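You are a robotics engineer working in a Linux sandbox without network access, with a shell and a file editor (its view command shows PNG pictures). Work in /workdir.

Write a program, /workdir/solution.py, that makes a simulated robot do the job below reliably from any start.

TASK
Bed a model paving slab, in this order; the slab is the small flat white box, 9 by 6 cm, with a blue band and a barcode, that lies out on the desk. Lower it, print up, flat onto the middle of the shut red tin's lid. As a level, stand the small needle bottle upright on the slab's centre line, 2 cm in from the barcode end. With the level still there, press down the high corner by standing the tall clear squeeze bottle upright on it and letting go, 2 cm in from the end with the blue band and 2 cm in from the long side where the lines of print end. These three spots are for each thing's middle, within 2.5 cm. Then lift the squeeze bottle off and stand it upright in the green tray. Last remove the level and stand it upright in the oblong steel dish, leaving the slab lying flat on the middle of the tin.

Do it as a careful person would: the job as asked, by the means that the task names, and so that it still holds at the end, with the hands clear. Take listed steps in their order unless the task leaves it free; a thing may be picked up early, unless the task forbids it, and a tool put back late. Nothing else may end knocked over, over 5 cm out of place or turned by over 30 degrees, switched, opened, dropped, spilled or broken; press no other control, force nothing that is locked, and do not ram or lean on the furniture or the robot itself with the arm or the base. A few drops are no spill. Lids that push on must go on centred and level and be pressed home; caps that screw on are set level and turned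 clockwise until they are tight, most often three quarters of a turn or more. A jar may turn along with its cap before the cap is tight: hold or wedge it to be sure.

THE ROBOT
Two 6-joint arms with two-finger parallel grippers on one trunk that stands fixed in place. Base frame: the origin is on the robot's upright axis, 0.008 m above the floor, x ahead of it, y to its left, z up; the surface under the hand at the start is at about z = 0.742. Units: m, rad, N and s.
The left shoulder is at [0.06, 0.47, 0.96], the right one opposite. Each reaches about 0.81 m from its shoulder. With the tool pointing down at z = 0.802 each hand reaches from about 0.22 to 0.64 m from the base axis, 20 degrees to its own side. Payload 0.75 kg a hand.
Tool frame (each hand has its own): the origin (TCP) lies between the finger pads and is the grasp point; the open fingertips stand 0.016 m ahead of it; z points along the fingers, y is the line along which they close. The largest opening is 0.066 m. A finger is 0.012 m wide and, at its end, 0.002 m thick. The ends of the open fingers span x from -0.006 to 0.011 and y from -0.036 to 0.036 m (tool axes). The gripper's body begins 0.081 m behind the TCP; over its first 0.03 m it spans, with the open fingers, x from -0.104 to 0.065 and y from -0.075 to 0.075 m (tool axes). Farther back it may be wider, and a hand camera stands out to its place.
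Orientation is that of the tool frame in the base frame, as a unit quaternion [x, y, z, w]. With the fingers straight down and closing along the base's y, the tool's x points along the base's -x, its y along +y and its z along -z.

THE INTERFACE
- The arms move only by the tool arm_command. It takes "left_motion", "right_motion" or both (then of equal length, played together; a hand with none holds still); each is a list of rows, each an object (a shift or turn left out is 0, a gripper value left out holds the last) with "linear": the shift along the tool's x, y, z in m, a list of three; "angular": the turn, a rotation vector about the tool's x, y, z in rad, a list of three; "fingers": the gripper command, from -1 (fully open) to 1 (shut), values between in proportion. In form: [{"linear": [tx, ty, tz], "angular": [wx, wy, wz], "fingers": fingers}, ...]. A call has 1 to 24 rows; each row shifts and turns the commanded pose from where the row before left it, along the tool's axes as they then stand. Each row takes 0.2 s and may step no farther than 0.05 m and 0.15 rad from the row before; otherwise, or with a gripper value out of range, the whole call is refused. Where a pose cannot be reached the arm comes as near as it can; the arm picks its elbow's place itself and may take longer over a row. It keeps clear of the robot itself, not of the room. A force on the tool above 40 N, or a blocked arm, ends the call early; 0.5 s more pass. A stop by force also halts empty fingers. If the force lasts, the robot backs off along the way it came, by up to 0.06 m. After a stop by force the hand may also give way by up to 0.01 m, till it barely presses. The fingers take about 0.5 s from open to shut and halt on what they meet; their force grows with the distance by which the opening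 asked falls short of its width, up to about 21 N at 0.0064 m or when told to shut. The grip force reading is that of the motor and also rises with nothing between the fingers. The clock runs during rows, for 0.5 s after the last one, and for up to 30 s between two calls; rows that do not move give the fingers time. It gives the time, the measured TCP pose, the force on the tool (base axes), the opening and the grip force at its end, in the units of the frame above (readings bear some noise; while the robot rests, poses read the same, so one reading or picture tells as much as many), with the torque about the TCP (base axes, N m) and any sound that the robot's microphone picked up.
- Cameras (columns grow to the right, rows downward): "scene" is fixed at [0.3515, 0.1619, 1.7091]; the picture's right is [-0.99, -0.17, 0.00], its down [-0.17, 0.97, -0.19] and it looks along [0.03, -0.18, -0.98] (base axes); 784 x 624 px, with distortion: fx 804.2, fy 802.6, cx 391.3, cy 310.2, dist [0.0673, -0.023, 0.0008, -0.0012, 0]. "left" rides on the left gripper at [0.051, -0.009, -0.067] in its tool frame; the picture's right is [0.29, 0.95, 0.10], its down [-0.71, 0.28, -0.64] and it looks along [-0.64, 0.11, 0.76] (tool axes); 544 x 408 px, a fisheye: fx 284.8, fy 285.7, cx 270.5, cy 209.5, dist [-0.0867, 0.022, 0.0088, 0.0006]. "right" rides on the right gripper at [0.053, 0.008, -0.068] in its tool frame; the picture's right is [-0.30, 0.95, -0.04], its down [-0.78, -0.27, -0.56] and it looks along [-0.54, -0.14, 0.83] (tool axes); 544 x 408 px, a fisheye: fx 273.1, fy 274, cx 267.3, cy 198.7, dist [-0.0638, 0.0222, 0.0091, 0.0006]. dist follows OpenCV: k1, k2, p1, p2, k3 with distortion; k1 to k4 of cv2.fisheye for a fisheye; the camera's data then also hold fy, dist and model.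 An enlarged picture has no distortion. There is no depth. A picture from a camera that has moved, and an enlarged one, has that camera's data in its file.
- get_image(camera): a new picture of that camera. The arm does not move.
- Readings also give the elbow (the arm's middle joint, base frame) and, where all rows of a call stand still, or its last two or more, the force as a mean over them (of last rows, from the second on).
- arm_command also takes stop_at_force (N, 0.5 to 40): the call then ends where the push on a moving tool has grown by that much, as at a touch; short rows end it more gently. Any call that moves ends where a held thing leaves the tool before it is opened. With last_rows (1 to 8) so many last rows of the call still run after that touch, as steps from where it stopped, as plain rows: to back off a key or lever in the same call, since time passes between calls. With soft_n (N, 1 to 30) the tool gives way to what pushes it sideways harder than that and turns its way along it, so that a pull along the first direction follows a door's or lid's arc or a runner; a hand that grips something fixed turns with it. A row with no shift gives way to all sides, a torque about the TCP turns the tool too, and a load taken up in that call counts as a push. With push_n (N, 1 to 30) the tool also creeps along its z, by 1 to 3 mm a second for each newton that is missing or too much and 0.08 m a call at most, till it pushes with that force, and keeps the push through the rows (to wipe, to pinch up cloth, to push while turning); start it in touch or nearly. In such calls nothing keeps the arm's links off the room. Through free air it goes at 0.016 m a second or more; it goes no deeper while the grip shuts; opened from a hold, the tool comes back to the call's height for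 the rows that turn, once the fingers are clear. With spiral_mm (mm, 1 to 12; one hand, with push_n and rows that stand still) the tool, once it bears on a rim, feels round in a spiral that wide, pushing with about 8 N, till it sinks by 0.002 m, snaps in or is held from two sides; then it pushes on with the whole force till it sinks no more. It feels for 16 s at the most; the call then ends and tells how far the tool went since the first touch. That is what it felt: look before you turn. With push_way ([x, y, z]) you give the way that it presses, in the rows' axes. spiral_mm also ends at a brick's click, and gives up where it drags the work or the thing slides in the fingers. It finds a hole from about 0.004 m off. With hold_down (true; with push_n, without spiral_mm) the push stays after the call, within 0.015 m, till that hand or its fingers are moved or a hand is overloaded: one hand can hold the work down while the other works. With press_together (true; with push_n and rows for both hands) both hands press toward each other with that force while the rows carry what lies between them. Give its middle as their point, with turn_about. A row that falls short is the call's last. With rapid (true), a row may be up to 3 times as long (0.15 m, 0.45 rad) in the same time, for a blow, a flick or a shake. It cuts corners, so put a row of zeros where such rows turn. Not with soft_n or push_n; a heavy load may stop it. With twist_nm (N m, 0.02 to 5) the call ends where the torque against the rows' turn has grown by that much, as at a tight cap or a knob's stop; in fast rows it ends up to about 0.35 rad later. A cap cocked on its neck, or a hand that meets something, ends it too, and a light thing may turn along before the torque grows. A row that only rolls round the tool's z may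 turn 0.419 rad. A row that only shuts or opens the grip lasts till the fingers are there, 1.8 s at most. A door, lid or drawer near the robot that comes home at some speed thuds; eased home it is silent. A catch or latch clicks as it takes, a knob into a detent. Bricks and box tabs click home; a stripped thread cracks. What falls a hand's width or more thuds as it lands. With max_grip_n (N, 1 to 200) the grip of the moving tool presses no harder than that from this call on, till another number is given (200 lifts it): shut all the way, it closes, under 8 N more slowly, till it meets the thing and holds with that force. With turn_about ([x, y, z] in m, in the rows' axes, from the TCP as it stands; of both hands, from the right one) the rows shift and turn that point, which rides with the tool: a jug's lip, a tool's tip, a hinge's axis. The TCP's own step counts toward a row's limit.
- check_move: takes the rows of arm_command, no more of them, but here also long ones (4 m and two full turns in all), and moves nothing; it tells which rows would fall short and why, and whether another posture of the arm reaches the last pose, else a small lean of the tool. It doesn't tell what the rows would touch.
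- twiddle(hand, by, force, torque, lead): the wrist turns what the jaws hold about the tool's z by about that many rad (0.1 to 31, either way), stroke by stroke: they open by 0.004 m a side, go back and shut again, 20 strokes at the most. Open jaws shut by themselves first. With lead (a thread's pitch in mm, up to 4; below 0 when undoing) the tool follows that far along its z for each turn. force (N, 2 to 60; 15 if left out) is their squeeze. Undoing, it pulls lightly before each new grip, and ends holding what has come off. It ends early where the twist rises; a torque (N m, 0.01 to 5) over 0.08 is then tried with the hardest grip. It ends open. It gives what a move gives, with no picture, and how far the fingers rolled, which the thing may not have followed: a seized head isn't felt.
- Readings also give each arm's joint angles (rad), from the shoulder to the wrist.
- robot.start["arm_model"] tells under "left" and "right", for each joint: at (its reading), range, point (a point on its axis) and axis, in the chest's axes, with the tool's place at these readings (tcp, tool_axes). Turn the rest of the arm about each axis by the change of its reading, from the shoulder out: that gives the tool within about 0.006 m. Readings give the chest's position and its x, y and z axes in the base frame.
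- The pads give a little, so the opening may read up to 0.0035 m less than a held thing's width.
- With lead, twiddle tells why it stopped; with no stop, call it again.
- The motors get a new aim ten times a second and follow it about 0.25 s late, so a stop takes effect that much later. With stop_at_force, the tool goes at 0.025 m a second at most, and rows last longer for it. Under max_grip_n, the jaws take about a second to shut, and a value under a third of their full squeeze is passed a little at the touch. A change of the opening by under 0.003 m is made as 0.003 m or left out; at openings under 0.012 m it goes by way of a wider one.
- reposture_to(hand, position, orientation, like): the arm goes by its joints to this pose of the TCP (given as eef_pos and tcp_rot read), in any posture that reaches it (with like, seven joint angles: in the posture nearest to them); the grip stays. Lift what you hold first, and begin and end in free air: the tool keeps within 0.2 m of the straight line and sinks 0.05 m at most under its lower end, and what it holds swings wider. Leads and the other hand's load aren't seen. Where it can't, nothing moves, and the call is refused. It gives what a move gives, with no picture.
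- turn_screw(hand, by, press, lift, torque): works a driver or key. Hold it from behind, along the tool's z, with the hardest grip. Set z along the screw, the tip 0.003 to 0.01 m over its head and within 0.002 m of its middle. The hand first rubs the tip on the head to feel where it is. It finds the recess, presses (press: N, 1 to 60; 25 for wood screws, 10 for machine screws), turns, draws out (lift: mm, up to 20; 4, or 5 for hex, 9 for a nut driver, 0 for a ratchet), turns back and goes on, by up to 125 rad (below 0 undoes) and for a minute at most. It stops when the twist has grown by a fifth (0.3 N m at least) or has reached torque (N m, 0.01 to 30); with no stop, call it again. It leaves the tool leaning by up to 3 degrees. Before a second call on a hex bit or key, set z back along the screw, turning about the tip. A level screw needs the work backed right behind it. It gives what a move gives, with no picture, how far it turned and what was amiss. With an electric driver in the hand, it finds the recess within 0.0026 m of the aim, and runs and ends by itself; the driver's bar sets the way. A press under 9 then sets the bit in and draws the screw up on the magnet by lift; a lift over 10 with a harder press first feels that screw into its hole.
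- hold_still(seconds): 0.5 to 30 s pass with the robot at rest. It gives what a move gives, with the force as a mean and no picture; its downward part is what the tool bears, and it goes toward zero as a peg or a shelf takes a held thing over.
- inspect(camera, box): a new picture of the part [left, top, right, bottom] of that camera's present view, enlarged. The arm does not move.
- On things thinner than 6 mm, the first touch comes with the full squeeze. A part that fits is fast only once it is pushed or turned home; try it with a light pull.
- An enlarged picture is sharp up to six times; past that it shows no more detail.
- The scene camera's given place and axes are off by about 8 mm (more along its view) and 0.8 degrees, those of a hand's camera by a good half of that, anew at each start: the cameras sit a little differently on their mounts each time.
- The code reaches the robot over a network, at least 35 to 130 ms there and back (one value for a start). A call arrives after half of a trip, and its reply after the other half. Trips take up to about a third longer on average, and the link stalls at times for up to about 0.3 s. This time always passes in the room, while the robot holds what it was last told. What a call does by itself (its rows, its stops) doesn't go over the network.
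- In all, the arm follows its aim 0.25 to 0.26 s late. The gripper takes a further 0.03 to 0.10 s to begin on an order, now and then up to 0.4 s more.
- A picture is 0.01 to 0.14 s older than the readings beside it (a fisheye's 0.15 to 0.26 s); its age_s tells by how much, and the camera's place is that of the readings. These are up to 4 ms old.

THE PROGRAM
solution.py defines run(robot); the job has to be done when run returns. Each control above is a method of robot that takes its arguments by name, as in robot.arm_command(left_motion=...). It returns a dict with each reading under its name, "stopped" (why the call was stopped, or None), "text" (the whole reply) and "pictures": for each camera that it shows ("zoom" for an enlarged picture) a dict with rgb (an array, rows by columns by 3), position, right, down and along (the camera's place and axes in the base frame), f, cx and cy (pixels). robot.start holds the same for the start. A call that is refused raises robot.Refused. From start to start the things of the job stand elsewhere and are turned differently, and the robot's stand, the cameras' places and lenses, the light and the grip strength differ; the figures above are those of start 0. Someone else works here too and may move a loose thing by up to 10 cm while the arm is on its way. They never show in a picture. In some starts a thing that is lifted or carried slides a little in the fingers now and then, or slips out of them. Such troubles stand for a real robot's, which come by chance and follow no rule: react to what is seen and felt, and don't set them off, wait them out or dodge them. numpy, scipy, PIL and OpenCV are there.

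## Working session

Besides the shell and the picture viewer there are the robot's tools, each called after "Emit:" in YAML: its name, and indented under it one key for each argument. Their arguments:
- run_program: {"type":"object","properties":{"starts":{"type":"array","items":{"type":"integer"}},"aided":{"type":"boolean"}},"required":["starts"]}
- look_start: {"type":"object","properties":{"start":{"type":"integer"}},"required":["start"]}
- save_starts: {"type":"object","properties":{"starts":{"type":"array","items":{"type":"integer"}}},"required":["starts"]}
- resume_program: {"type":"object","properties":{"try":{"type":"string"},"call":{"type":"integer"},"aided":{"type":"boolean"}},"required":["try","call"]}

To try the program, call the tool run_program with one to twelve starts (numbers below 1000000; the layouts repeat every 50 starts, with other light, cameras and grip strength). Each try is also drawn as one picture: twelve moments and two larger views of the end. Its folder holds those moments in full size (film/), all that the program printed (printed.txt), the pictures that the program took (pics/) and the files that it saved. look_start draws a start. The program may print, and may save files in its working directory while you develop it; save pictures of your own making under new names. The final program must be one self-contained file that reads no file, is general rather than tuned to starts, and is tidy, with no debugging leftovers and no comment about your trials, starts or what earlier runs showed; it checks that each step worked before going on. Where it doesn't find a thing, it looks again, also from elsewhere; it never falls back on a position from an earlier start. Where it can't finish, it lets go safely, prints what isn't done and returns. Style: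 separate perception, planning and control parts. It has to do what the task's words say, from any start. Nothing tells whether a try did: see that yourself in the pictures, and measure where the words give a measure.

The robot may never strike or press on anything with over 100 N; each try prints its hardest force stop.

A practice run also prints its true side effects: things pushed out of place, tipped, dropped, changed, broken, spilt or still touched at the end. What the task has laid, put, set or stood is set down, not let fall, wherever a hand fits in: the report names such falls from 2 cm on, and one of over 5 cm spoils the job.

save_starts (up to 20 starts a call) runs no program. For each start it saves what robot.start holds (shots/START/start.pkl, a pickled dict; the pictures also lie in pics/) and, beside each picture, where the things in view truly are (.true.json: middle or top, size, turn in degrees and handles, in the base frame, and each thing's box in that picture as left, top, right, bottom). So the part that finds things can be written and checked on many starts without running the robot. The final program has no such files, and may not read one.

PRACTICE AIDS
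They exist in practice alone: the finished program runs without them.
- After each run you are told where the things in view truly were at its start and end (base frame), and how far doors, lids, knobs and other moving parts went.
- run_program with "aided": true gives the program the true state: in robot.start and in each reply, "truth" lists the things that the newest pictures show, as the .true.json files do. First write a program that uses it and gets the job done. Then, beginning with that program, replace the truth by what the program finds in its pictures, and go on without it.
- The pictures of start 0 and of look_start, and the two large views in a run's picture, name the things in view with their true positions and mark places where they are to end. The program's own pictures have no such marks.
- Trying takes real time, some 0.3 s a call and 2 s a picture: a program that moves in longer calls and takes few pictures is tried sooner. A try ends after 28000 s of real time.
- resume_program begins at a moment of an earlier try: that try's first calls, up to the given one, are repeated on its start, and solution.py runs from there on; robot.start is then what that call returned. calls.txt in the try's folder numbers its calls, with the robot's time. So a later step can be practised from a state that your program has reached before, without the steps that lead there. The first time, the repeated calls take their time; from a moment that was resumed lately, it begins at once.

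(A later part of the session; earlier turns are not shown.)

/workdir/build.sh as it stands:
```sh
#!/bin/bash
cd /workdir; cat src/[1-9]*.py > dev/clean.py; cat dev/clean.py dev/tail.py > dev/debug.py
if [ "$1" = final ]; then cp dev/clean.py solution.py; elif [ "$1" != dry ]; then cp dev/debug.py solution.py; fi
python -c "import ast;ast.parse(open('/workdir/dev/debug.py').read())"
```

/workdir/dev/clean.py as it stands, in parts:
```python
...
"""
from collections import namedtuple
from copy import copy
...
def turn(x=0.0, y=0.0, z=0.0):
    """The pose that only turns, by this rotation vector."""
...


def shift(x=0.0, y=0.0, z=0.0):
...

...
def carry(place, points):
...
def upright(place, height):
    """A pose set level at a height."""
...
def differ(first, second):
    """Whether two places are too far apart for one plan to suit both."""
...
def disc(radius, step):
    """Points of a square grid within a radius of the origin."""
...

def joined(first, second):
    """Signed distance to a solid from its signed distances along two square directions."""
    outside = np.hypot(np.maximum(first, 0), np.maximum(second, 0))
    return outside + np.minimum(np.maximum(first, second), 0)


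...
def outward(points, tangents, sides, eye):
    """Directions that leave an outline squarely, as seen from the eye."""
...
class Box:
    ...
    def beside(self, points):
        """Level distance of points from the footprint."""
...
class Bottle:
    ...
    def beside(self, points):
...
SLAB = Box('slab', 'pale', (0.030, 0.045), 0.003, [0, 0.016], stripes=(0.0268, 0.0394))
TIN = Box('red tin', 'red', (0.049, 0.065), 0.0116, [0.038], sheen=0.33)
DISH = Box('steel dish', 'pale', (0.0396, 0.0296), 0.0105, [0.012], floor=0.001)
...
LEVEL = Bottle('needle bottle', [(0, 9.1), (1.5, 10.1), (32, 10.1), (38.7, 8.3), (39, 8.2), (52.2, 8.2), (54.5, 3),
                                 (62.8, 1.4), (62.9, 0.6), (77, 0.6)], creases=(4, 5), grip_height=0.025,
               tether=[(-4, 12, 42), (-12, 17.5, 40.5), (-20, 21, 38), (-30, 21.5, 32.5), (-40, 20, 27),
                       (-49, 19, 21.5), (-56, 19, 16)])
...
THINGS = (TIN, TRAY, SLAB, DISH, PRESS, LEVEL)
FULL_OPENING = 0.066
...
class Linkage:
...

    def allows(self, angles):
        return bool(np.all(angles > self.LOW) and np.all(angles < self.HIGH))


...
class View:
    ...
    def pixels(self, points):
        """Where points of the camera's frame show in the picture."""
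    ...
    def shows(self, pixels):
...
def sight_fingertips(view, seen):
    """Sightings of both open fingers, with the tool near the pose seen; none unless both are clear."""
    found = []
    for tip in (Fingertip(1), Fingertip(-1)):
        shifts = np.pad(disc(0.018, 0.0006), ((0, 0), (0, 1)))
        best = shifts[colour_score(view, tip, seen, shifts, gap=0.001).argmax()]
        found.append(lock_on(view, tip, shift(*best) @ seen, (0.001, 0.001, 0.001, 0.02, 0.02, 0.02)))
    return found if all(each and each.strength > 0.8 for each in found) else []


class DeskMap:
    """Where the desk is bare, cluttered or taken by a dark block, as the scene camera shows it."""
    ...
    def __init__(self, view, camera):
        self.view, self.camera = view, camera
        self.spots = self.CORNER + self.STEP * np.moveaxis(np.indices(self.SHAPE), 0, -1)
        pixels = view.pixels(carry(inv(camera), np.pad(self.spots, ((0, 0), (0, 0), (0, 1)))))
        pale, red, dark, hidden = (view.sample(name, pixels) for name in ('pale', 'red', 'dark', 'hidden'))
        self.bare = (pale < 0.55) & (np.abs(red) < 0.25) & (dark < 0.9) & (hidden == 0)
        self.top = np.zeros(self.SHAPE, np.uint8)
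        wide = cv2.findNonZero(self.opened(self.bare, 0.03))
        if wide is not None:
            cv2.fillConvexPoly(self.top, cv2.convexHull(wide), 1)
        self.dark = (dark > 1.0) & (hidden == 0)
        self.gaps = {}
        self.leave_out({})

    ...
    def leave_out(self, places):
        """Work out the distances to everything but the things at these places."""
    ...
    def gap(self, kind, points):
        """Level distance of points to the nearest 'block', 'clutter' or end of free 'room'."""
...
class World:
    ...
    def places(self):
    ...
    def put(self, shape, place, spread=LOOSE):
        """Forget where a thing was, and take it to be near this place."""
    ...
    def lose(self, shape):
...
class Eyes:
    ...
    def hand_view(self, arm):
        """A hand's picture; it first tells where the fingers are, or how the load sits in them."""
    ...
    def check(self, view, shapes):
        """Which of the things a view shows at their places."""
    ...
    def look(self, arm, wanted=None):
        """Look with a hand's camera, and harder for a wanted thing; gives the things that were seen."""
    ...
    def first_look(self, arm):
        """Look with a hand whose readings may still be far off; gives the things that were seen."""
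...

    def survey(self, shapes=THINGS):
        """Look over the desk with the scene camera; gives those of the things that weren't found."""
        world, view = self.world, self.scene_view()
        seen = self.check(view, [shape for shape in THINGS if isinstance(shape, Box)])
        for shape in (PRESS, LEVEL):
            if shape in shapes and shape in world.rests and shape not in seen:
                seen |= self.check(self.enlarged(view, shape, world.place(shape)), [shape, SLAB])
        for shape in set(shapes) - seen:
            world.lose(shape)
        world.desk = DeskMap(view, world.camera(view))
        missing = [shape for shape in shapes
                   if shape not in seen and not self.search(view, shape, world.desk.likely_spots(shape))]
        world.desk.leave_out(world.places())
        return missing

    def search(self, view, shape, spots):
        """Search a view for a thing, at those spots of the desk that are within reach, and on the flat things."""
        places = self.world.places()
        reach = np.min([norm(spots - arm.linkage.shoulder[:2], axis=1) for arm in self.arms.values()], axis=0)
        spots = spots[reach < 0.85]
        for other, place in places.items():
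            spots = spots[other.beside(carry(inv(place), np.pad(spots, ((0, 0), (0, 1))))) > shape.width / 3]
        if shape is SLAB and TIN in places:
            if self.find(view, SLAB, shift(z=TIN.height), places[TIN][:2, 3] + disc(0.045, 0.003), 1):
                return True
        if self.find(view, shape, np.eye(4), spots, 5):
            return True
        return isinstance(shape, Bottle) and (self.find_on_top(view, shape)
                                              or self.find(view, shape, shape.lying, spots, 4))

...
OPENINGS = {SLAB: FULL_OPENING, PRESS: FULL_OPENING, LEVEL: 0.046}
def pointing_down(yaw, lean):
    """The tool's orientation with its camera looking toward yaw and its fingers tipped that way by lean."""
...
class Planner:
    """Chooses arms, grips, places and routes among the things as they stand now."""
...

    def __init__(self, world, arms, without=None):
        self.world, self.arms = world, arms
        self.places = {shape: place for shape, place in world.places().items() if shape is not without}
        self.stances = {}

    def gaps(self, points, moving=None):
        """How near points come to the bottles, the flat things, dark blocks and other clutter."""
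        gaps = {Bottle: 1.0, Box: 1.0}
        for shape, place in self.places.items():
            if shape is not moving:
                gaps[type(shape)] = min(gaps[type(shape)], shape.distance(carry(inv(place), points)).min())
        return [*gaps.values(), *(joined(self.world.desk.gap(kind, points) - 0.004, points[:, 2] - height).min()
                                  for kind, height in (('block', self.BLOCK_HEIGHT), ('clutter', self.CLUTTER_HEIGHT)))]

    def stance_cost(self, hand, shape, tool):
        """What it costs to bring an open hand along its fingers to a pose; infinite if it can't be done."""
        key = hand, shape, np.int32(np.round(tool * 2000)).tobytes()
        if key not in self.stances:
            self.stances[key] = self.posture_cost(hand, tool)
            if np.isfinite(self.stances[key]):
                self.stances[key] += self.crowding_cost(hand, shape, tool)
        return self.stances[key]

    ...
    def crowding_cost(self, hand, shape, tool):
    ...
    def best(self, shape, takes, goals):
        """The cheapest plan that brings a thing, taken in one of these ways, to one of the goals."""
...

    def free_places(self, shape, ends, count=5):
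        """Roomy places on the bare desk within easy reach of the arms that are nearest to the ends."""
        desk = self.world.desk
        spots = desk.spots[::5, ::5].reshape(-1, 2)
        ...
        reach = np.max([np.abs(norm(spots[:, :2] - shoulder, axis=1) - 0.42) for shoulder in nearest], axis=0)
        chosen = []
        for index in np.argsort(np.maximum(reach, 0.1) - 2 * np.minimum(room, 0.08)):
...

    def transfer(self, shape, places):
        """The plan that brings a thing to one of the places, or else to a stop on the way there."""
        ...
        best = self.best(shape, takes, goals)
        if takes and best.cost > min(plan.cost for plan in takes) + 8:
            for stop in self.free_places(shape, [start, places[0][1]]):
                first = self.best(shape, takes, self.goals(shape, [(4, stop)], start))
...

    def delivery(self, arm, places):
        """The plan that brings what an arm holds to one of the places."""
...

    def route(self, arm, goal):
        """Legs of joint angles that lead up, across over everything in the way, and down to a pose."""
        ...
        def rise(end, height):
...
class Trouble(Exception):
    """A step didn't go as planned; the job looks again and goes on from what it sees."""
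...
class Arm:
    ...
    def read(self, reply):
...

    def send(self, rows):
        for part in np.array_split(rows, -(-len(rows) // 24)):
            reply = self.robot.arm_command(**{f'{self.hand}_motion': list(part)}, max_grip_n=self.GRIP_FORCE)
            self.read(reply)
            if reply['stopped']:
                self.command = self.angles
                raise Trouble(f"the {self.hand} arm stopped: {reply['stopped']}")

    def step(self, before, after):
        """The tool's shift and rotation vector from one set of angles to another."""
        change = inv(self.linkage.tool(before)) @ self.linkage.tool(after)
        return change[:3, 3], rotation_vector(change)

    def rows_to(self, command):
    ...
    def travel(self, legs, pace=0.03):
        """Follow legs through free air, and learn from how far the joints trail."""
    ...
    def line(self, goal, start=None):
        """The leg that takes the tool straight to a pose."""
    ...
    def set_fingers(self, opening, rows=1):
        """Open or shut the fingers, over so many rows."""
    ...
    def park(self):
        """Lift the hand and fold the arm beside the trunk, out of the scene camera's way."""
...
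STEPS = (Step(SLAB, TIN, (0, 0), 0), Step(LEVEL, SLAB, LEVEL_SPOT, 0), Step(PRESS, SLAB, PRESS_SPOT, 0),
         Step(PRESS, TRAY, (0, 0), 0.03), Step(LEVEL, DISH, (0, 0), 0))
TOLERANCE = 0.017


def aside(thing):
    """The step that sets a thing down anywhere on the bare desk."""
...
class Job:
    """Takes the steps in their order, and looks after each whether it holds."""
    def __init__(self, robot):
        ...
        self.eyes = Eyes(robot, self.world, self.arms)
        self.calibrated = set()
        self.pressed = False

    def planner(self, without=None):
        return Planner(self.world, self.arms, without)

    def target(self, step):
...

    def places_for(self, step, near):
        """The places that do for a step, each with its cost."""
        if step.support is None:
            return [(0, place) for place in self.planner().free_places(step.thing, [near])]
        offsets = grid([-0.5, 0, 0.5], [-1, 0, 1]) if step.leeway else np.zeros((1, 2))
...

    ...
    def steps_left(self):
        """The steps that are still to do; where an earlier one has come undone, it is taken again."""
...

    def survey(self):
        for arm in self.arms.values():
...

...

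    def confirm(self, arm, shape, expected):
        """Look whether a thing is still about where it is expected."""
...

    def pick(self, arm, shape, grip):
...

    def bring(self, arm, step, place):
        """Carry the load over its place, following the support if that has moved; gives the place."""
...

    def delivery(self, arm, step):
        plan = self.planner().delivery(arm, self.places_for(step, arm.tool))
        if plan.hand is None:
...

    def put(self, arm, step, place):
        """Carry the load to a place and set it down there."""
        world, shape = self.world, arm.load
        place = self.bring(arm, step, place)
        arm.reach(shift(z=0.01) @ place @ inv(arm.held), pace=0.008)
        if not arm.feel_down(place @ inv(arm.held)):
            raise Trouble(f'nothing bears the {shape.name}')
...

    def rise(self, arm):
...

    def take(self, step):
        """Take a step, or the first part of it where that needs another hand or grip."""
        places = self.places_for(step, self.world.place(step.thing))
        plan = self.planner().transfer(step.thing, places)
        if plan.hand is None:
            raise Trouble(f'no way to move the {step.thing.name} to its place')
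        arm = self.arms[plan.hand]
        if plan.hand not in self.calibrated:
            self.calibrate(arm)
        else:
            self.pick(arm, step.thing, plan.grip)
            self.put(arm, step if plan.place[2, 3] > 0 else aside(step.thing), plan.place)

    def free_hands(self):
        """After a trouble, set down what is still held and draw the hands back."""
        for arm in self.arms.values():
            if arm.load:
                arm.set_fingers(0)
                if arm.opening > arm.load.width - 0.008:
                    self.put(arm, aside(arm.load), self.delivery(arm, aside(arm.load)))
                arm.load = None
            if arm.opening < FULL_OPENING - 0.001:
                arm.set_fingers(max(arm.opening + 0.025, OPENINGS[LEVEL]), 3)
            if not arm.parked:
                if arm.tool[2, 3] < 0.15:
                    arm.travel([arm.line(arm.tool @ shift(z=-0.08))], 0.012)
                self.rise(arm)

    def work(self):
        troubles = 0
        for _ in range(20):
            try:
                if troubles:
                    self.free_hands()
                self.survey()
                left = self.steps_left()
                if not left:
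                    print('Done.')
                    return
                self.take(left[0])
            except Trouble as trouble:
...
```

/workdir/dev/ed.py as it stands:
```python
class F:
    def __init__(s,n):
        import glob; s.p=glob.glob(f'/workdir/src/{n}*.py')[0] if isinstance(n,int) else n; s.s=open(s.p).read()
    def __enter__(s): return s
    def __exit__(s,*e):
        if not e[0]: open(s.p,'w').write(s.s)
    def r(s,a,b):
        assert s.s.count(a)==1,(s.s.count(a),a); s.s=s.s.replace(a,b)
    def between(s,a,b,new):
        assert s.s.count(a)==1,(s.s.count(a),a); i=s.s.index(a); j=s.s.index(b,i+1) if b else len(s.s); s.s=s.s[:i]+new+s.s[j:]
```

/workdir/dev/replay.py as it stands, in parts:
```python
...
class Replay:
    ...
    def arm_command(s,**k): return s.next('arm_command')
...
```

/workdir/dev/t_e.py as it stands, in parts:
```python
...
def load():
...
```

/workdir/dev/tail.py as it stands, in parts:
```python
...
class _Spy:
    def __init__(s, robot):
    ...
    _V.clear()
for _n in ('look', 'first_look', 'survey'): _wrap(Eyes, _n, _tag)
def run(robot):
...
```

```bash
cd /workdir; rm dev/t_tmp.py; PYTHONPATH=dev python - <<'E'
from ed import F
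with F(3) as f:
    f.r('''    def survey(self, shapes=THINGS):
''','''    def survey(self, shapes):
''')
    f.r('''    def search(self, view, shape, spots):''','''    def search_below(self, arm, shape):
        """Whether a hand's camera finds a thing on the desk around it."""
        view = self.hand_view(arm)
        self.check(view, THINGS)
        camera = self.world.camera(view)
        spots = camera[:2, 3] + disc(0.17, DeskMap.STEP)
        return self.search(view, shape, spots[view.shows(view.pixels(carry(inv(camera), on_desk(spots))))])

    def search(self, view, shape, spots):''')
    f.r("np.pad(spots, ((0, 0), (0, 1)))","on_desk(spots)")
with F(1) as f:
    f.r('''def joined(''','''def on_desk(spots):
    return np.insert(spots, 2, 0.0, axis=-1)


def joined(''')
with F(2) as f:
    f.r("np.pad(disc(0.018, 0.0006), ((0, 0), (0, 1)))","np.insert(disc(0.018, 0.0006), 2, 0, axis=1)")
    f.r("np.pad(self.spots, ((0, 0), (0, 0), (0, 1)))","on_desk(self.spots)")
with F(4) as f:
    f.between('''    def __init__(self, world, arms, without=None):''','''    def gaps(''','''    def __init__(self, world, arms, shunned):
        self.world, self.arms, self.places = world, arms, world.places()
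        self.shunned = shunned  # the hands and poses with which something has gone wrong
        self.stances = {}

''')
    f.r('''                self.stances[key] += self.crowding_cost(hand, shape, tool)
''','''                self.stances[key] += self.crowding_cost(hand, shape, tool) + 3 * sum(
                    other == hand and not differ(failed, tool) for other, failed in self.shunned)
''')
    f.between('''    def free_places(''','''        chosen = []''','''    def free_places(self, shape, hands, count=5):
        """Roomy places on the bare desk within easy reach of these hands."""
        desk = self.world.desk
        spots = desk.spots[::5, ::5].reshape(-1, 2)
        spots = on_desk(spots[desk.gap('room', spots) > 0.03])
        room = np.min([desk.gap('room', spots)] + [other.beside(carry(inv(place), spots))
                                                   for other, place in self.places.items() if other is not shape], 0)
        reach = np.max([np.abs(self.arms[hand].linkage.reach(spots) - 0.42) for hand in hands], axis=0)
''')
    f.r('''    def transfer(self''','''    def nearest_hand(self, spot):
        return min(self.arms, key=lambda hand: self.arms[hand].linkage.reach(spot))

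    def lookout(self, hand, spot, side=0.0):
        """The pose from which a hand looks down at a spot, or toward it, turned aside by an angle."""
        linkage = self.arms[hand].linkage
        x, y = spot[:2] - linkage.shoulder[:2]
        return (shift(*linkage.shoulder[:2], 0.22) @ turn(z=np.arctan2(y, x))
                @ shift(np.clip(linkage.reach(spot) - 0.04, 0.3, 0.5)) @ pointing_down(side, 0))

    def tour(self, start):
        """Spots all over the desk, from a starting spot outward."""
        desk = self.world.desk
        spots = desk.spots[::40, ::40][desk.top[::40, ::40] > 0]
        spots = [spot for spot in spots if self.arms[self.nearest_hand(spot)].linkage.reach(spot) < 0.65]
        return sorted([start, *spots], key=lambda spot: norm(spot - start))

    def transfer(self''')
    f.r('''            for stop in self.free_places(shape, [start, places[0][1]]):''','''            for stop in self.free_places(shape, [self.nearest_hand(end[:3, 3]) for end in (start, places[0][1])]):''')
    f.r('''        if takes and best.cost >''','''        if takes and goals and best.cost >''')
with F(1) as f:
    f.r('''    def allows(self''','''    def reach(self, spots):
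        """The level distance of spots from the shoulder."""
        return norm(spots[..., :2] - self.shoulder[:2], axis=-1)

    def allows(self''')
with F(3) as f:
    f.r('''        reach = np.min([norm(spots - arm.linkage.shoulder[:2], axis=1) for arm in self.arms.values()], axis=0)
        spots = spots[reach < 0.85]
''','''        spots = spots[np.min([arm.linkage.reach(spots) for arm in self.arms.values()], axis=0) < 0.85]
''')
with F(5) as f:
    f.between('''    def send(self, rows):''','''    def step(''','''    def send(self, rows):
        for part in np.array_split(rows, -(-len(rows) // 24)):
            try:
                reply = self.robot.arm_command(**{f'{self.hand}_motion': list(part)}, max_grip_n=self.GRIP_FORCE)
                self.read(reply)
                reason = reply['stopped']
            except self.robot.Refused as refusal:
                reason = f'refused: {refusal}'
            if reason:
                self.command = self.angles
                raise Trouble(f'the {self.hand} arm stopped ({reason})')

''')
with F(6) as f:
    f.r('''        self.calibrated = set()
        self.pressed = False

    def planner(self, without=None):
        return Planner(self.world, self.arms, without)
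''','''        self.calibrated, self.shunned = set(), []
        self.left, self.pressed = list(STEPS), False

    def planner(self):
        return Planner(self.world, self.arms, self.shunned)
''')
    f.r('''    def places_for(self, step, near):''','''    def places_for(self, step, hand):''')
    f.r("free_places(step.thing, [near])","free_places(step.thing, [hand])")
    f.between('''    def survey(self):''','''    def confirm(''','''    def park(self, but=None):
        for arm in self.arms.values():
            if arm is not but:
                arm.park()

    def survey(self):
        """Find all things: with the scene camera, with it again, and then with the hands' cameras."""
        self.park()
        missing = self.eyes.survey(THINGS)
        for shape in missing and self.eyes.survey(missing):
            self.look_around(shape)

    def look_around(self, shape):
        """Search the desk with the hands' cameras, first where the thing was last known to be."""
        for spot in self.planner().tour(self.world.part(shape)[:2]):
            arm = self.arms[self.planner().nearest_hand(spot)]
            self.park(but=arm)
            if arm.hand not in self.calibrated:
                self.calibrate(arm)
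            arm.travel(self.planner().route(arm, self.planner().lookout(arm.hand, spot)))
            if self.eyes.search_below(arm, shape):
                self.world.desk.leave_out(self.world.places())
                return
        raise Trouble(f'the {shape.name} is nowhere to be seen')

    def calibrate(self, arm):
        """Look at the flat things from two sides, which tells how far this arm's readings are off."""
        spots = [place[:3, 3] for shape, place in self.world.places().items() if shape in (TIN, SLAB, DISH)]
        for side in (-0.7, 0.7) if spots else ():
            spot = np.mean(sorted(spots, key=arm.linkage.reach)[:2], axis=0)
            arm.travel(self.planner().route(arm, self.planner().lookout(arm.hand, spot, side)))
            if self.eyes.first_look(arm):
                self.calibrated.add(arm.hand)

''')
    f.between('''    def bring(self''','''    def delivery(''','''    def sight_support(self, arm, support):
        """Look for the support past the load: from right above, or else from higher up and beside it."""
        above = arm.tool
        for x, y in ((0, 0), (-0.06, 0), (-0.02, 0.07), (-0.02, -0.07)):
            if x:
                arm.travel(self.planner().route(arm, shift(z=0.04) @ above @ shift(x, y))[:2], 0.025)
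            if support in self.eyes.look(arm, support):
                return
        raise Trouble(f"the hand's camera doesn't show the {support.name}")

    def bring(self, arm, step, place):
        """Carry the load over its place, following the support if that has moved; gives the place."""
        world = self.world
        for _ in range(3):
            self.hover(arm, place)
            if step.support is None:
                self.eyes.look(arm)
                return place
            before = world.place(step.support)
            self.sight_support(arm, step.support)
            if not differ(before, world.place(step.support)):
                return shift(*(world.place(step.support) @ inv(before) @ place - place)[:3, 3]) @ place
            place = self.delivery(arm, step)
        raise Trouble(f'the {step.support.name} keeps moving')

    def hover(self, arm, place):
        """Carry the load to a little above a place, unless it is there."""
        tool = shift(z=0.035) @ place @ inv(arm.held)
        if differ(arm.tool, tool):
            arm.travel(self.planner().route(arm, tool), 0.025)

''')
    f.r("self.places_for(step, arm.tool))","self.places_for(step, arm.hand))")
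    f.r('''        place = self.bring(arm, step, place)
''','''        place = self.bring(arm, step, place)
        self.hover(arm, place)
''')
    f.between('''    def take(self, step):''',None,'''    def take(self, step):
        """Take a step, or the first part of it where that needs another hand or grip."""
        planner, start = self.planner(), self.world.place(step.thing)
        plan = planner.transfer(step.thing, self.places_for(step, planner.nearest_hand(start[:3, 3])))
        if plan.hand is None:
            raise Trouble(f'no way to move the {step.thing.name} to its place')
        arm = self.arms[plan.hand]
        self.park(but=arm)
        if plan.hand not in self.calibrated:
            self.calibrate(arm)
            return
        self.shunned.append((plan.hand, start @ plan.grip))
        self.pick(arm, step.thing, plan.grip)
        self.shunned[-1] = plan.hand, plan.place @ plan.grip
        self.put(arm, step if plan.place[2, 3] > 0 else aside(step.thing), plan.place)
        self.shunned.pop()

    def free_hands(self):
        """After a trouble, set down what is still held and draw the hands back."""
        for arm in self.arms.values():
            if arm.load:
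                arm.set_fingers(0)
                if arm.opening > arm.load.width - 0.008:
                    self.put(arm, aside(arm.load), self.delivery(arm, aside(arm.load)))
                else:
                    self.world.put(arm.load, upright(arm.tool @ arm.held, 0))
                    self.world.lose(arm.load)
                arm.load = None
            if arm.opening < FULL_OPENING - 0.001:
                arm.set_fingers(max(arm.opening + 0.025, OPENINGS[LEVEL]), 3)
            if not arm.parked:
                if arm.tool[2, 3] < 0.15:
                    arm.travel([arm.line(arm.tool @ shift(z=-0.08))], 0.012)
                self.rise(arm)

    def give_up(self):
        """Free the hands, draw the arms back and tell what isn't done."""
        for _ in range(3):
            try:
                self.free_hands()
                self.park()
                break
            except Trouble as trouble:
                print(f'Trouble: {trouble}.')
        for step in self.left:
            if step.support:
                print(f'Not done: the {step.thing.name} is still to go to the {step.support.name}.')

    def work(self):
        troubles, troubled = Counter(), False
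        for _ in range(ROUNDS):
            try:
                if troubled:
                    self.free_hands()
                troubled = False
                self.survey()
                self.left = self.steps_left()
                if not self.left:
                    print('Done.')
                    return
                self.take(self.left[0])
            except Trouble as trouble:
                print(f'Trouble: {trouble}.')
                troubles[str(trouble)] += 1
                troubled = True
                if troubles[str(trouble)] == REPEATS:
                    break
        self.give_up()


def run(robot):
    Job(robot).work()
''')
    f.r("TOLERANCE = 0.017\n","TOLERANCE = 0.017\nROUNDS, REPEATS = 35, 4  # the job is given up after so many looks, or when one trouble has come so often\n")
with F(1) as f: f.r("from collections import namedtuple","from collections import Counter, namedtuple")
E
sed -i "s/for _n in ('look', 'first_look', 'survey')/for _n in ('look', 'first_look', 'survey', 'search_below')/" dev/tail.py; ./build.sh
```

```text
(no output)
```

Emit:
run_program:
  starts: [2,4,13,37,7,8,9,10]
  aided: true

```text
start 2: the program ran to its end; ended at 471 s after 230 calls; force stops 0; side effects: none; picture: runs/012_start2/film.png
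truly, at the start (base frame, m): boxed charge port middle [0.395, -0.027, 0.759], turned 78.0 degrees; red battery tin middle [0.497, 0.067, 0.769], turned -77.0 degrees; needle bottle middle [0.434, -0.24, 0.775], turned 81.0 degrees; squeeze bottle middle [0.494, 0.274, 0.794], turned 107.0 degrees; green ready tray top [0.64, 0.253, 0.752], turned 97.0 degrees; steel parts dish top [0.387, -0.123, 0.752], turned 94.0 degrees; needle cap middle [0.444, -0.217, 0.81], turned 81.0 degrees; steel parts dish middle [0.387, -0.123, 0.757], turned 94.0 degrees; nozzle cap middle [0.494, 0.274, 0.846], turned 107.0 degrees; battery tin lid middle [0.495, 0.067, 0.788], turned to -0.0 degrees (shut 0.0, open 100.0); black flex cable middle [0.624, -0.089, 0.767], turned 98.0 degrees; small parts bag middle [0.628, -0.088, 0.766], its own corners [[0.646, -0.131, 0.765], [0.657, -0.052, 0.765], [0.61, -0.046, 0.765], [0.598, -0.125, 0.765]], 100% lying open; large box lid middle [0.663, -0.291, 0.826], turned to 103.9 degrees (shut 0.0, open 104.0); tablet screen middle [0.674, -0.112, 0.763], turned 86.0 degrees; earpiece speaker middle [0.684, -0.124, 0.767], turned 64.0 degrees; tablet housing middle [0.679, -0.114, 0.755], turned 86.0 degrees
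truly, at the end (base frame, m): boxed charge port middle [0.5, 0.065, 0.796], turned 78.0 degrees; red battery tin middle [0.497, 0.067, 0.769], turned -77.0 degrees; needle bottle middle [0.396, -0.15, 0.776], turned 126.0 degrees; squeeze bottle middle [0.64, 0.251, 0.796], turned 123.0 degrees; steel parts dish top [0.387, -0.123, 0.752], turned 94.0 degrees; needle cap middle [0.386, -0.127, 0.811], turned 126.0 degrees; steel parts dish middle [0.387, -0.123, 0.757], turned 94.0 degrees
truly, parts that move: battery tin lid turns from 0 (shut) to 100 (open) degrees: -0 at the start, -0 to -0 on the way, -0 at the end; large box lid turns from 0 (shut) to 104 (open) degrees: 103.9 at the start, 103.9 to 103.9 on the way, 103.9 at the end; small box lid turns from 0 (shut) to 104 (open) degrees: 103.9 at the start, 103.9 to 103.9 on the way, 103.9 at the end
Trouble: the hand's camera doesn't show the red tin.
Done.
calls 231 clock 470.0 cpu 44

start 4: the program ran to its end; ended at 310 s after 162 calls; force stops 0; side effects: none; picture: runs/012_start4/film.png
truly, at the start (base frame, m): boxed charge port middle [0.448, -0.194, 0.758], turned 74.0 degrees; red battery tin middle [0.364, 0.024, 0.768], turned -7.0 degrees; needle bottle middle [0.43, -0.283, 0.774], turned 67.0 degrees; squeeze bottle middle [0.364, 0.229, 0.793], turned -43.0 degrees; green ready tray top [0.653, 0.16, 0.752], turned 80.0 degrees; steel parts dish top [0.346, -0.206, 0.751], turned 92.0 degrees; battery tin lid middle [0.364, 0.022, 0.787], turned to -0.0 degrees (shut 0.0, open 100.0); nozzle cap middle [0.364, 0.229, 0.846], turned -43.0 degrees; needle cap middle [0.445, -0.262, 0.809], turned 67.0 degrees; steel parts dish middle [0.346, -0.206,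 0.756], turned 92.0 degrees; black desk speaker middle [0.629, -0.019, 0.78], turned 133.0 degrees; black flex cable middle [0.597, -0.186, 0.766], turned 95.0 degrees; small parts bag middle [0.6, -0.186, 0.765], its own corners [[0.616, -0.229, 0.765], [0.631, -0.151, 0.765], [0.584, -0.142, 0.764], [0.569, -0.22, 0.764]], 100% lying open; large box lid middle [0.626, -0.39, 0.826], turned to 103.9 degrees (shut 0.0, open 104.0); green ready tray middle [0.653, 0.16, 0.76], turned 80.0 degrees; tablet screen middle [0.646, -0.212, 0.762], turned 83.0 degrees
truly, at the end (base frame, m): boxed charge port middle [0.368, 0.025, 0.796], turned 80.0 degrees; red battery tin middle [0.364, 0.024, 0.768], turned -7.0 degrees; needle bottle middle [0.359, -0.227, 0.775], turned 127.0 degrees; squeeze bottle middle [0.652, 0.16, 0.795], turned -27.0 degrees; green ready tray top [0.653, 0.16, 0.752], turned 80.0 degrees; steel parts dish top [0.346, -0.206, 0.751], turned 92.0 degrees; needle cap middle [0.349, -0.204, 0.811], turned 127.0 degrees; steel parts dish middle [0.346, -0.206, 0.756], turned 92.0 degrees; battery tin lid middle [0.364, 0.022, 0.787], turned to -0.0 degrees (shut 0.0, open 100.0)
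truly, parts that move: battery tin lid turns from 0 (shut) to 100 (open) degrees: -0 at the start, -0 to -0 on the way, -0 at the end; large box lid turns from 0 (shut) to 104 (open) degrees: 103.9 at the start, 103.9 to 103.9 on the way, 103.9 at the end; small box lid turns from 0 (shut) to 104 (open) degrees: 104 at the start, 104 to 104 on the way, 104 at the end
Done.
calls 163 clock 310.0 cpu 24

start 13: the program ran to its end; ended at 340 s after 168 calls; force stops 0; side effects: none; picture: runs/012_start13/film.png
truly, at the start (base frame, m): boxed charge port middle [0.57, 0.704, 0.767], turned 146.0 degrees; red battery tin middle [0.358, 0.763, 0.777], turned 71.0 degrees; needle bottle middle [0.655, 0.669, 0.783], turned 139.0 degrees; squeeze bottle middle [0.218, 0.974, 0.802], turned 90.0 degrees; green ready tray top [0.417, 1.064, 0.761], turned 151.0 degrees; steel parts dish top [0.523, 0.616, 0.76], turned 149.0 degrees; nozzle cap middle [0.218, 0.974, 0.855], turned 90.0 degrees; battery tin lid middle [0.36, 0.762, 0.796], turned to -0.0 degrees (shut 0.0, open 100.0); green ready tray middle [0.417, 1.064, 0.769], turned 151.0 degrees
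truly, at the end (base frame, m): boxed charge port middle [0.358, 0.765, 0.805], turned 146.0 degrees; red battery tin middle [0.358, 0.763, 0.777], turned 71.0 degrees; needle bottle middle [0.533, 0.642, 0.785], turned -101.0 degrees; squeeze bottle middle [0.403, 1.039, 0.804], turned 107.0 degrees; green ready tray top [0.417, 1.064, 0.761], turned 151.0 degrees; steel parts dish top [0.523, 0.616, 0.76], turned 149.0 degrees
truly, parts that move: battery tin lid turns from 0 (shut) to 100 (open) degrees: -0 at the start, -0 to -0 on the way, -0 at the end; large box lid turns from 0 (shut) to 104 (open) degrees: 103.9 at the start, 103.9 to 103.9 on the way, 103.9 at the end; small box lid turns from 0 (shut) to 104 (open) degrees: 103.9 at the start, 103.9 to 103.9 on the way, 103.9 at the end; warming plate dial turns from 0 (shut) to 270 (open) degrees: 0 at the start, 0 to 0 on the way, 0 at the end
Done.
calls 169 clock 339.9 cpu 21

start 37: the program ran to its end; ended at 399 s after 201 calls; force stops 0; side effects: none; picture: runs/012_start37/film.png
truly, at the start (base frame, m): boxed charge port middle [0.404, -0.274, 0.758], turned 89.0 degrees; red battery tin middle [0.356, -0.035, 0.768], turned -17.0 degrees; needle bottle middle [0.405, -0.391, 0.774], turned 96.0 degrees; squeeze bottle middle [0.466, 0.079, 0.793], turned 98.0 degrees; green ready tray top [0.584, 0.149, 0.751], turned 76.0 degrees; steel parts dish top [0.299, -0.229, 0.751], turned 77.0 degrees; nozzle cap middle [0.466, 0.079, 0.845], turned 98.0 degrees; battery tin lid middle [0.355, -0.038, 0.787], turned to -0.0 degrees (shut 0.0, open 100.0); needle cap middle [0.408, -0.366, 0.809], turned 96.0 degrees; black desk speaker middle [0.562, -0.015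, 0.806], turned 120.0 degrees; steel parts dish middle [0.299, -0.229, 0.756], turned 77.0 degrees; large box lid middle [0.575, -0.39, 0.825], turned to 103.9 degrees (shut 0.0, open 104.0); green ready tray middle [0.584, 0.149, 0.76], turned 76.0 degrees; small box lid middle [0.565, -0.483, 0.826], turned to 103.9 degrees (shut 0.0, open 104.0); black flex cable middle [0.544, -0.187, 0.765], turned 96.0 degrees; small parts bag middle [0.547, -0.186, 0.764], its own corners [[0.564, -0.23, 0.764], [0.578, -0.151, 0.764], [0.53, -0.143, 0.764], [0.517, -0.221, 0.764]], 100% lying open
truly, at the end (base frame, m): boxed charge port middle [0.357, -0.035, 0.795], turned 90.0 degrees; red battery tin middle [0.356, -0.036, 0.768], turned -17.0 degrees; needle bottle middle [0.317, -0.246, 0.775], turned 150.0 degrees; squeeze bottle middle [0.582, 0.149, 0.795], turned 113.0 degrees; green ready tray top [0.584, 0.149, 0.751], turned 76.0 degrees; steel parts dish top [0.299, -0.229, 0.751], turned 77.0 degrees; needle cap middle [0.299, -0.229, 0.81], turned 150.0 degrees; steel parts dish middle [0.299, -0.229, 0.756], turned 77.0 degrees; battery tin lid middle [0.355, -0.038, 0.787], turned to -0.0 degrees (shut 0.0, open 100.0)
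truly, parts that move: battery tin lid turns from 0 (shut) to 100 (open) degrees: -0 at the start, -0 to -0 on the way, -0 at the end; large box lid turns from 0 (shut) to 104 (open) degrees: 103.9 at the start, 103.9 to 103.9 on the way, 103.9 at the end; small box lid turns from 0 (shut) to 104 (open) degrees: 103.9 at the start, 103.9 to 103.9 on the way, 103.9 at the end
Trouble: nothing bears the needle bottle.
Done.
calls 202 clock 398.1 cpu 28

start 7: the program ran to its end; ended at 337 s after 168 calls; force stops 0; side effects: none; picture: runs/012_start7/film.png
truly, at the start (base frame, m): boxed charge port middle [0.482, -0.141, 0.756], turned 94.0 degrees; red battery tin middle [0.445, 0.09, 0.766], turned -82.0 degrees; needle bottle middle [0.441, -0.288, 0.772], turned 91.0 degrees; squeeze bottle middle [0.403, 0.204, 0.791], turned -88.0 degrees; green ready tray top [0.6, 0.234, 0.75], turned 94.0 degrees; steel parts dish top [0.383, -0.184, 0.749], turned 84.0 degrees; nozzle cap middle [0.403, 0.204, 0.843], turned -88.0 degrees; needle cap middle [0.446, -0.264, 0.807], turned 91.0 degrees; battery tin lid middle [0.443, 0.089, 0.785], turned to -0.0 degrees (shut 0.0, open 100.0); steel parts dish middle [0.383, -0.184, 0.754], turned 84.0 degrees; black desk speaker middle [0.624, 0.066, 0.805], turned 133.0 degrees; large box lid middle [0.689, -0.3, 0.824], turned to 103.9 degrees (shut 0.0, open 104.0); black flex cable middle [0.626, -0.105, 0.764], turned 105.0 degrees; small parts bag middle [0.629, -0.103, 0.763], its own corners [[0.652, -0.143, 0.763], [0.654, -0.064, 0.763], [0.606, -0.063, 0.763], [0.604, -0.143, 0.763]], 100% lying open
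truly, at the end (base frame, m): boxed charge port middle [0.439, 0.08, 0.794], turned 110.0 degrees; red battery tin middle [0.445, 0.09, 0.766], turned -82.0 degrees; needle bottle middle [0.386, -0.206, 0.773], turned 109.0 degrees; squeeze bottle middle [0.602, 0.233, 0.793], turned -71.0 degrees; green ready tray top [0.6, 0.234, 0.75], turned 94.0 degrees; steel parts dish top [0.383, -0.184, 0.749], turned 84.0 degrees; needle cap middle [0.384, -0.181, 0.808], turned 109.0 degrees; steel parts dish middle [0.383, -0.184, 0.754], turned 84.0 degrees
truly, parts that move: battery tin lid turns from 0 (shut) to 100 (open) degrees: -0 at the start, -0 to -0 on the way, -0 at the end; large box lid turns from 0 (shut) to 104 (open) degrees: 103.9 at the start, 103.9 to 103.9 on the way, 103.9 at the end; small box lid turns from 0 (shut) to 104 (open) degrees: 103.9 at the start, 103.9 to 103.9 on the way, 103.9 at the end
Done.
calls 169 clock 336.2 cpu 27

start 8: the program ran to its end; ended at 312 s after 163 calls; force stops 0; side effects: none; picture: runs/012_start8/film.png
truly, at the start (base frame, m): boxed charge port middle [0.363, -0.126, 0.758], turned 92.0 degrees; red battery tin middle [0.382, 0.013, 0.768], turned 54.0 degrees; needle bottle middle [0.423, -0.291, 0.774], turned 82.0 degrees; squeeze bottle middle [0.451, 0.237, 0.793], turned 17.0 degrees; green ready tray top [0.635, 0.146, 0.752], turned 101.0 degrees; steel parts dish top [0.355, -0.216, 0.751], turned 92.0 degrees; battery tin lid middle [0.384, 0.011, 0.787], turned to -0.0 degrees (shut 0.0, open 100.0); nozzle cap middle [0.451, 0.237, 0.846], turned 17.0 degrees; needle cap middle [0.432, -0.268, 0.809], turned 82.0 degrees; steel parts dish middle [0.355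, -0.216, 0.756], turned 92.0 degrees; black desk speaker middle [0.636, -0.017, 0.781], turned 84.0 degrees; green ready tray middle [0.635, 0.146, 0.76], turned 101.0 degrees; black flex cable middle [0.605, -0.185, 0.766], turned 96.0 degrees; small parts bag middle [0.608, -0.184, 0.765], its own corners [[0.625, -0.228, 0.765], [0.639, -0.149, 0.765], [0.591, -0.14, 0.765], [0.577, -0.219, 0.765]], 100% lying open
truly, at the end (base frame, m): boxed charge port middle [0.386, 0.019, 0.796], turned 92.0 degrees; red battery tin middle [0.383, 0.013, 0.768], turned 54.0 degrees; needle bottle middle [0.381, -0.214, 0.775], turned -169.0 degrees; squeeze bottle middle [0.605, 0.154, 0.795], turned 21.0 degrees; green ready tray top [0.635, 0.146, 0.752], turned 101.0 degrees; steel parts dish top [0.355, -0.216, 0.751], turned 92.0 degrees; needle cap middle [0.356, -0.213, 0.811], turned -169.0 degrees; steel parts dish middle [0.355, -0.216, 0.756], turned 92.0 degrees
truly, parts that move: battery tin lid turns from 0 (shut) to 100 (open) degrees: -0 at the start, -0 to -0 on the way, -0 at the end; large box lid turns from 0 (shut) to 104 (open) degrees: 103.9 at the start, 103.9 to 103.9 on the way, 103.9 at the end; small box lid turns from 0 (shut) to 104 (open) degrees: 103.9 at the start, 103.9 to 103.9 on the way, 103.9 at the end
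Done.
calls 164 clock 311.9 cpu 25

start 9: the program ran to its end; ended at 337 s after 164 calls; force stops 0; side effects: none; picture: runs/012_start9/film.png
truly, at the start (base frame, m): boxed charge port middle [0.427, -0.102, 0.764], turned 75.0 degrees; red battery tin middle [0.378, 0.052, 0.774], turned 159.0 degrees; needle bottle middle [0.408, -0.23, 0.78], turned 85.0 degrees; squeeze bottle middle [0.442, 0.287, 0.799], turned 146.0 degrees; green ready tray top [0.571, 0.251, 0.758], turned 75.0 degrees; steel parts dish top [0.315, -0.129, 0.757], turned 84.0 degrees; nozzle cap middle [0.442, 0.287, 0.852], turned 146.0 degrees; battery tin lid middle [0.379, 0.054, 0.793], turned to -0.0 degrees (shut 0.0, open 100.0); needle cap middle [0.416, -0.207, 0.815], turned 85.0 degrees; steel parts dish middle [0.315, -0.129, 0.762], turned 84.0 degrees; black desk speaker middle [0.566, 0.084, 0.789], turned 61.0 degrees; green ready tray middle [0.571, 0.251, 0.766], turned 75.0 degrees; black flex cable middle [0.55, -0.095, 0.772], turned 98.0 degrees; small parts bag middle [0.553, -0.094, 0.771], its own corners [[0.571, -0.137, 0.771], [0.583, -0.058, 0.771], [0.535, -0.051, 0.771], [0.524, -0.131, 0.771]], 100% lying open; large box lid middle [0.589, -0.297, 0.832], turned to 103.9 degrees (shut 0.0, open 104.0); tablet screen middle [0.6, -0.118, 0.768], turned 86.0 degrees
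truly, at the end (base frame, m): boxed charge port middle [0.38, 0.054, 0.802], turned 90.0 degrees; red battery tin middle [0.378, 0.052, 0.774], turned 159.0 degrees; needle bottle middle [0.339, -0.136, 0.782], turned 176.0 degrees; squeeze bottle middle [0.572, 0.25, 0.801], turned 150.0 degrees; green ready tray top [0.571, 0.251, 0.758], turned 75.0 degrees; steel parts dish top [0.315, -0.129, 0.757], turned 84.0 degrees; needle cap middle [0.315, -0.129, 0.817], turned 176.0 degrees; steel parts dish middle [0.315, -0.129, 0.762], turned 84.0 degrees; battery tin lid middle [0.379, 0.054, 0.793], turned to -0.0 degrees (shut 0.0, open 100.0)
truly, parts that move: battery tin lid turns from 0 (shut) to 100 (open) degrees: -0 at the start, -0 to -0 on the way, -0 at the end; large box lid turns from 0 (shut) to 104 (open) degrees: 103.9 at the start, 103.9 to 103.9 on the way, 103.9 at the end; small box lid turns from 0 (shut) to 104 (open) degrees: 103.9 at the start, 103.9 to 103.9 on the way, 103.9 at the end
Done.
calls 165 clock 336.5 cpu 27

start 10: the program ran to its end; ended at 336 s after 169 calls; force stops 0; side effects: none; picture: runs/012_start10/film.png
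truly, at the start (base frame, m): boxed charge port middle [0.38, -0.051, 0.752], turned 88.0 degrees; red battery tin middle [0.363, 0.083, 0.762], turned -116.0 degrees; needle bottle middle [0.492, -0.237, 0.768], turned 91.0 degrees; squeeze bottle middle [0.455, 0.307, 0.787], turned 72.0 degrees; green ready tray top [0.603, 0.277, 0.746], turned 89.0 degrees; steel parts dish top [0.405, -0.155, 0.746], turned 111.0 degrees; battery tin lid middle [0.361, 0.084, 0.782], turned to -0.0 degrees (shut 0.0, open 100.0); steel parts dish middle [0.405, -0.155, 0.75], turned 111.0 degrees; nozzle cap middle [0.455, 0.307, 0.84], turned 72.0 degrees; needle cap middle [0.498, -0.213, 0.804], turned 91.0 degrees; black desk speaker middle [0.615, 0.1, 0.776], turned 137.0 degrees; black flex cable middle [0.631, -0.075, 0.76], turned 106.0 degrees; small parts bag middle [0.634, -0.074, 0.759], its own corners [[0.659, -0.114, 0.759], [0.658, -0.034, 0.759], [0.61, -0.034, 0.759], [0.611, -0.114, 0.758]], 100% lying open; green ready tray middle [0.603, 0.277, 0.754], turned 89.0 degrees
truly, at the end (base frame, m): boxed charge port middle [0.368, 0.084, 0.79], turned 88.0 degrees; red battery tin middle [0.363, 0.083, 0.762], turned -116.0 degrees; needle bottle middle [0.43, -0.156, 0.77], turned -178.0 degrees; squeeze bottle middle [0.604, 0.275, 0.789], turned 58.0 degrees; green ready tray top [0.603, 0.277, 0.746], turned 89.0 degrees; steel parts dish top [0.405, -0.155, 0.746], turned 110.0 degrees; battery tin lid middle [0.361, 0.084, 0.782], turned to -0.0 degrees (shut 0.0, open 100.0); needle cap middle [0.405, -0.151, 0.805], turned -178.0 degrees; steel parts dish middle [0.405, -0.155, 0.75], turned 110.0 degrees
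truly, parts that move: battery tin lid turns from 0 (shut) to 100 (open) degrees: -0 at the start, -0 to -0 on the way, -0 at the end; large box lid turns from 0 (shut) to 104 (open) degrees: 103.9 at the start, 103.9 to 103.9 on the way, 103.9 at the end; small box lid turns from 0 (shut) to 104 (open) degrees: 103.9 at the start, 103.9 to 103.9 on the way, 103.9 at the end
Done.
calls 170 clock 335.5 cpu 24
```

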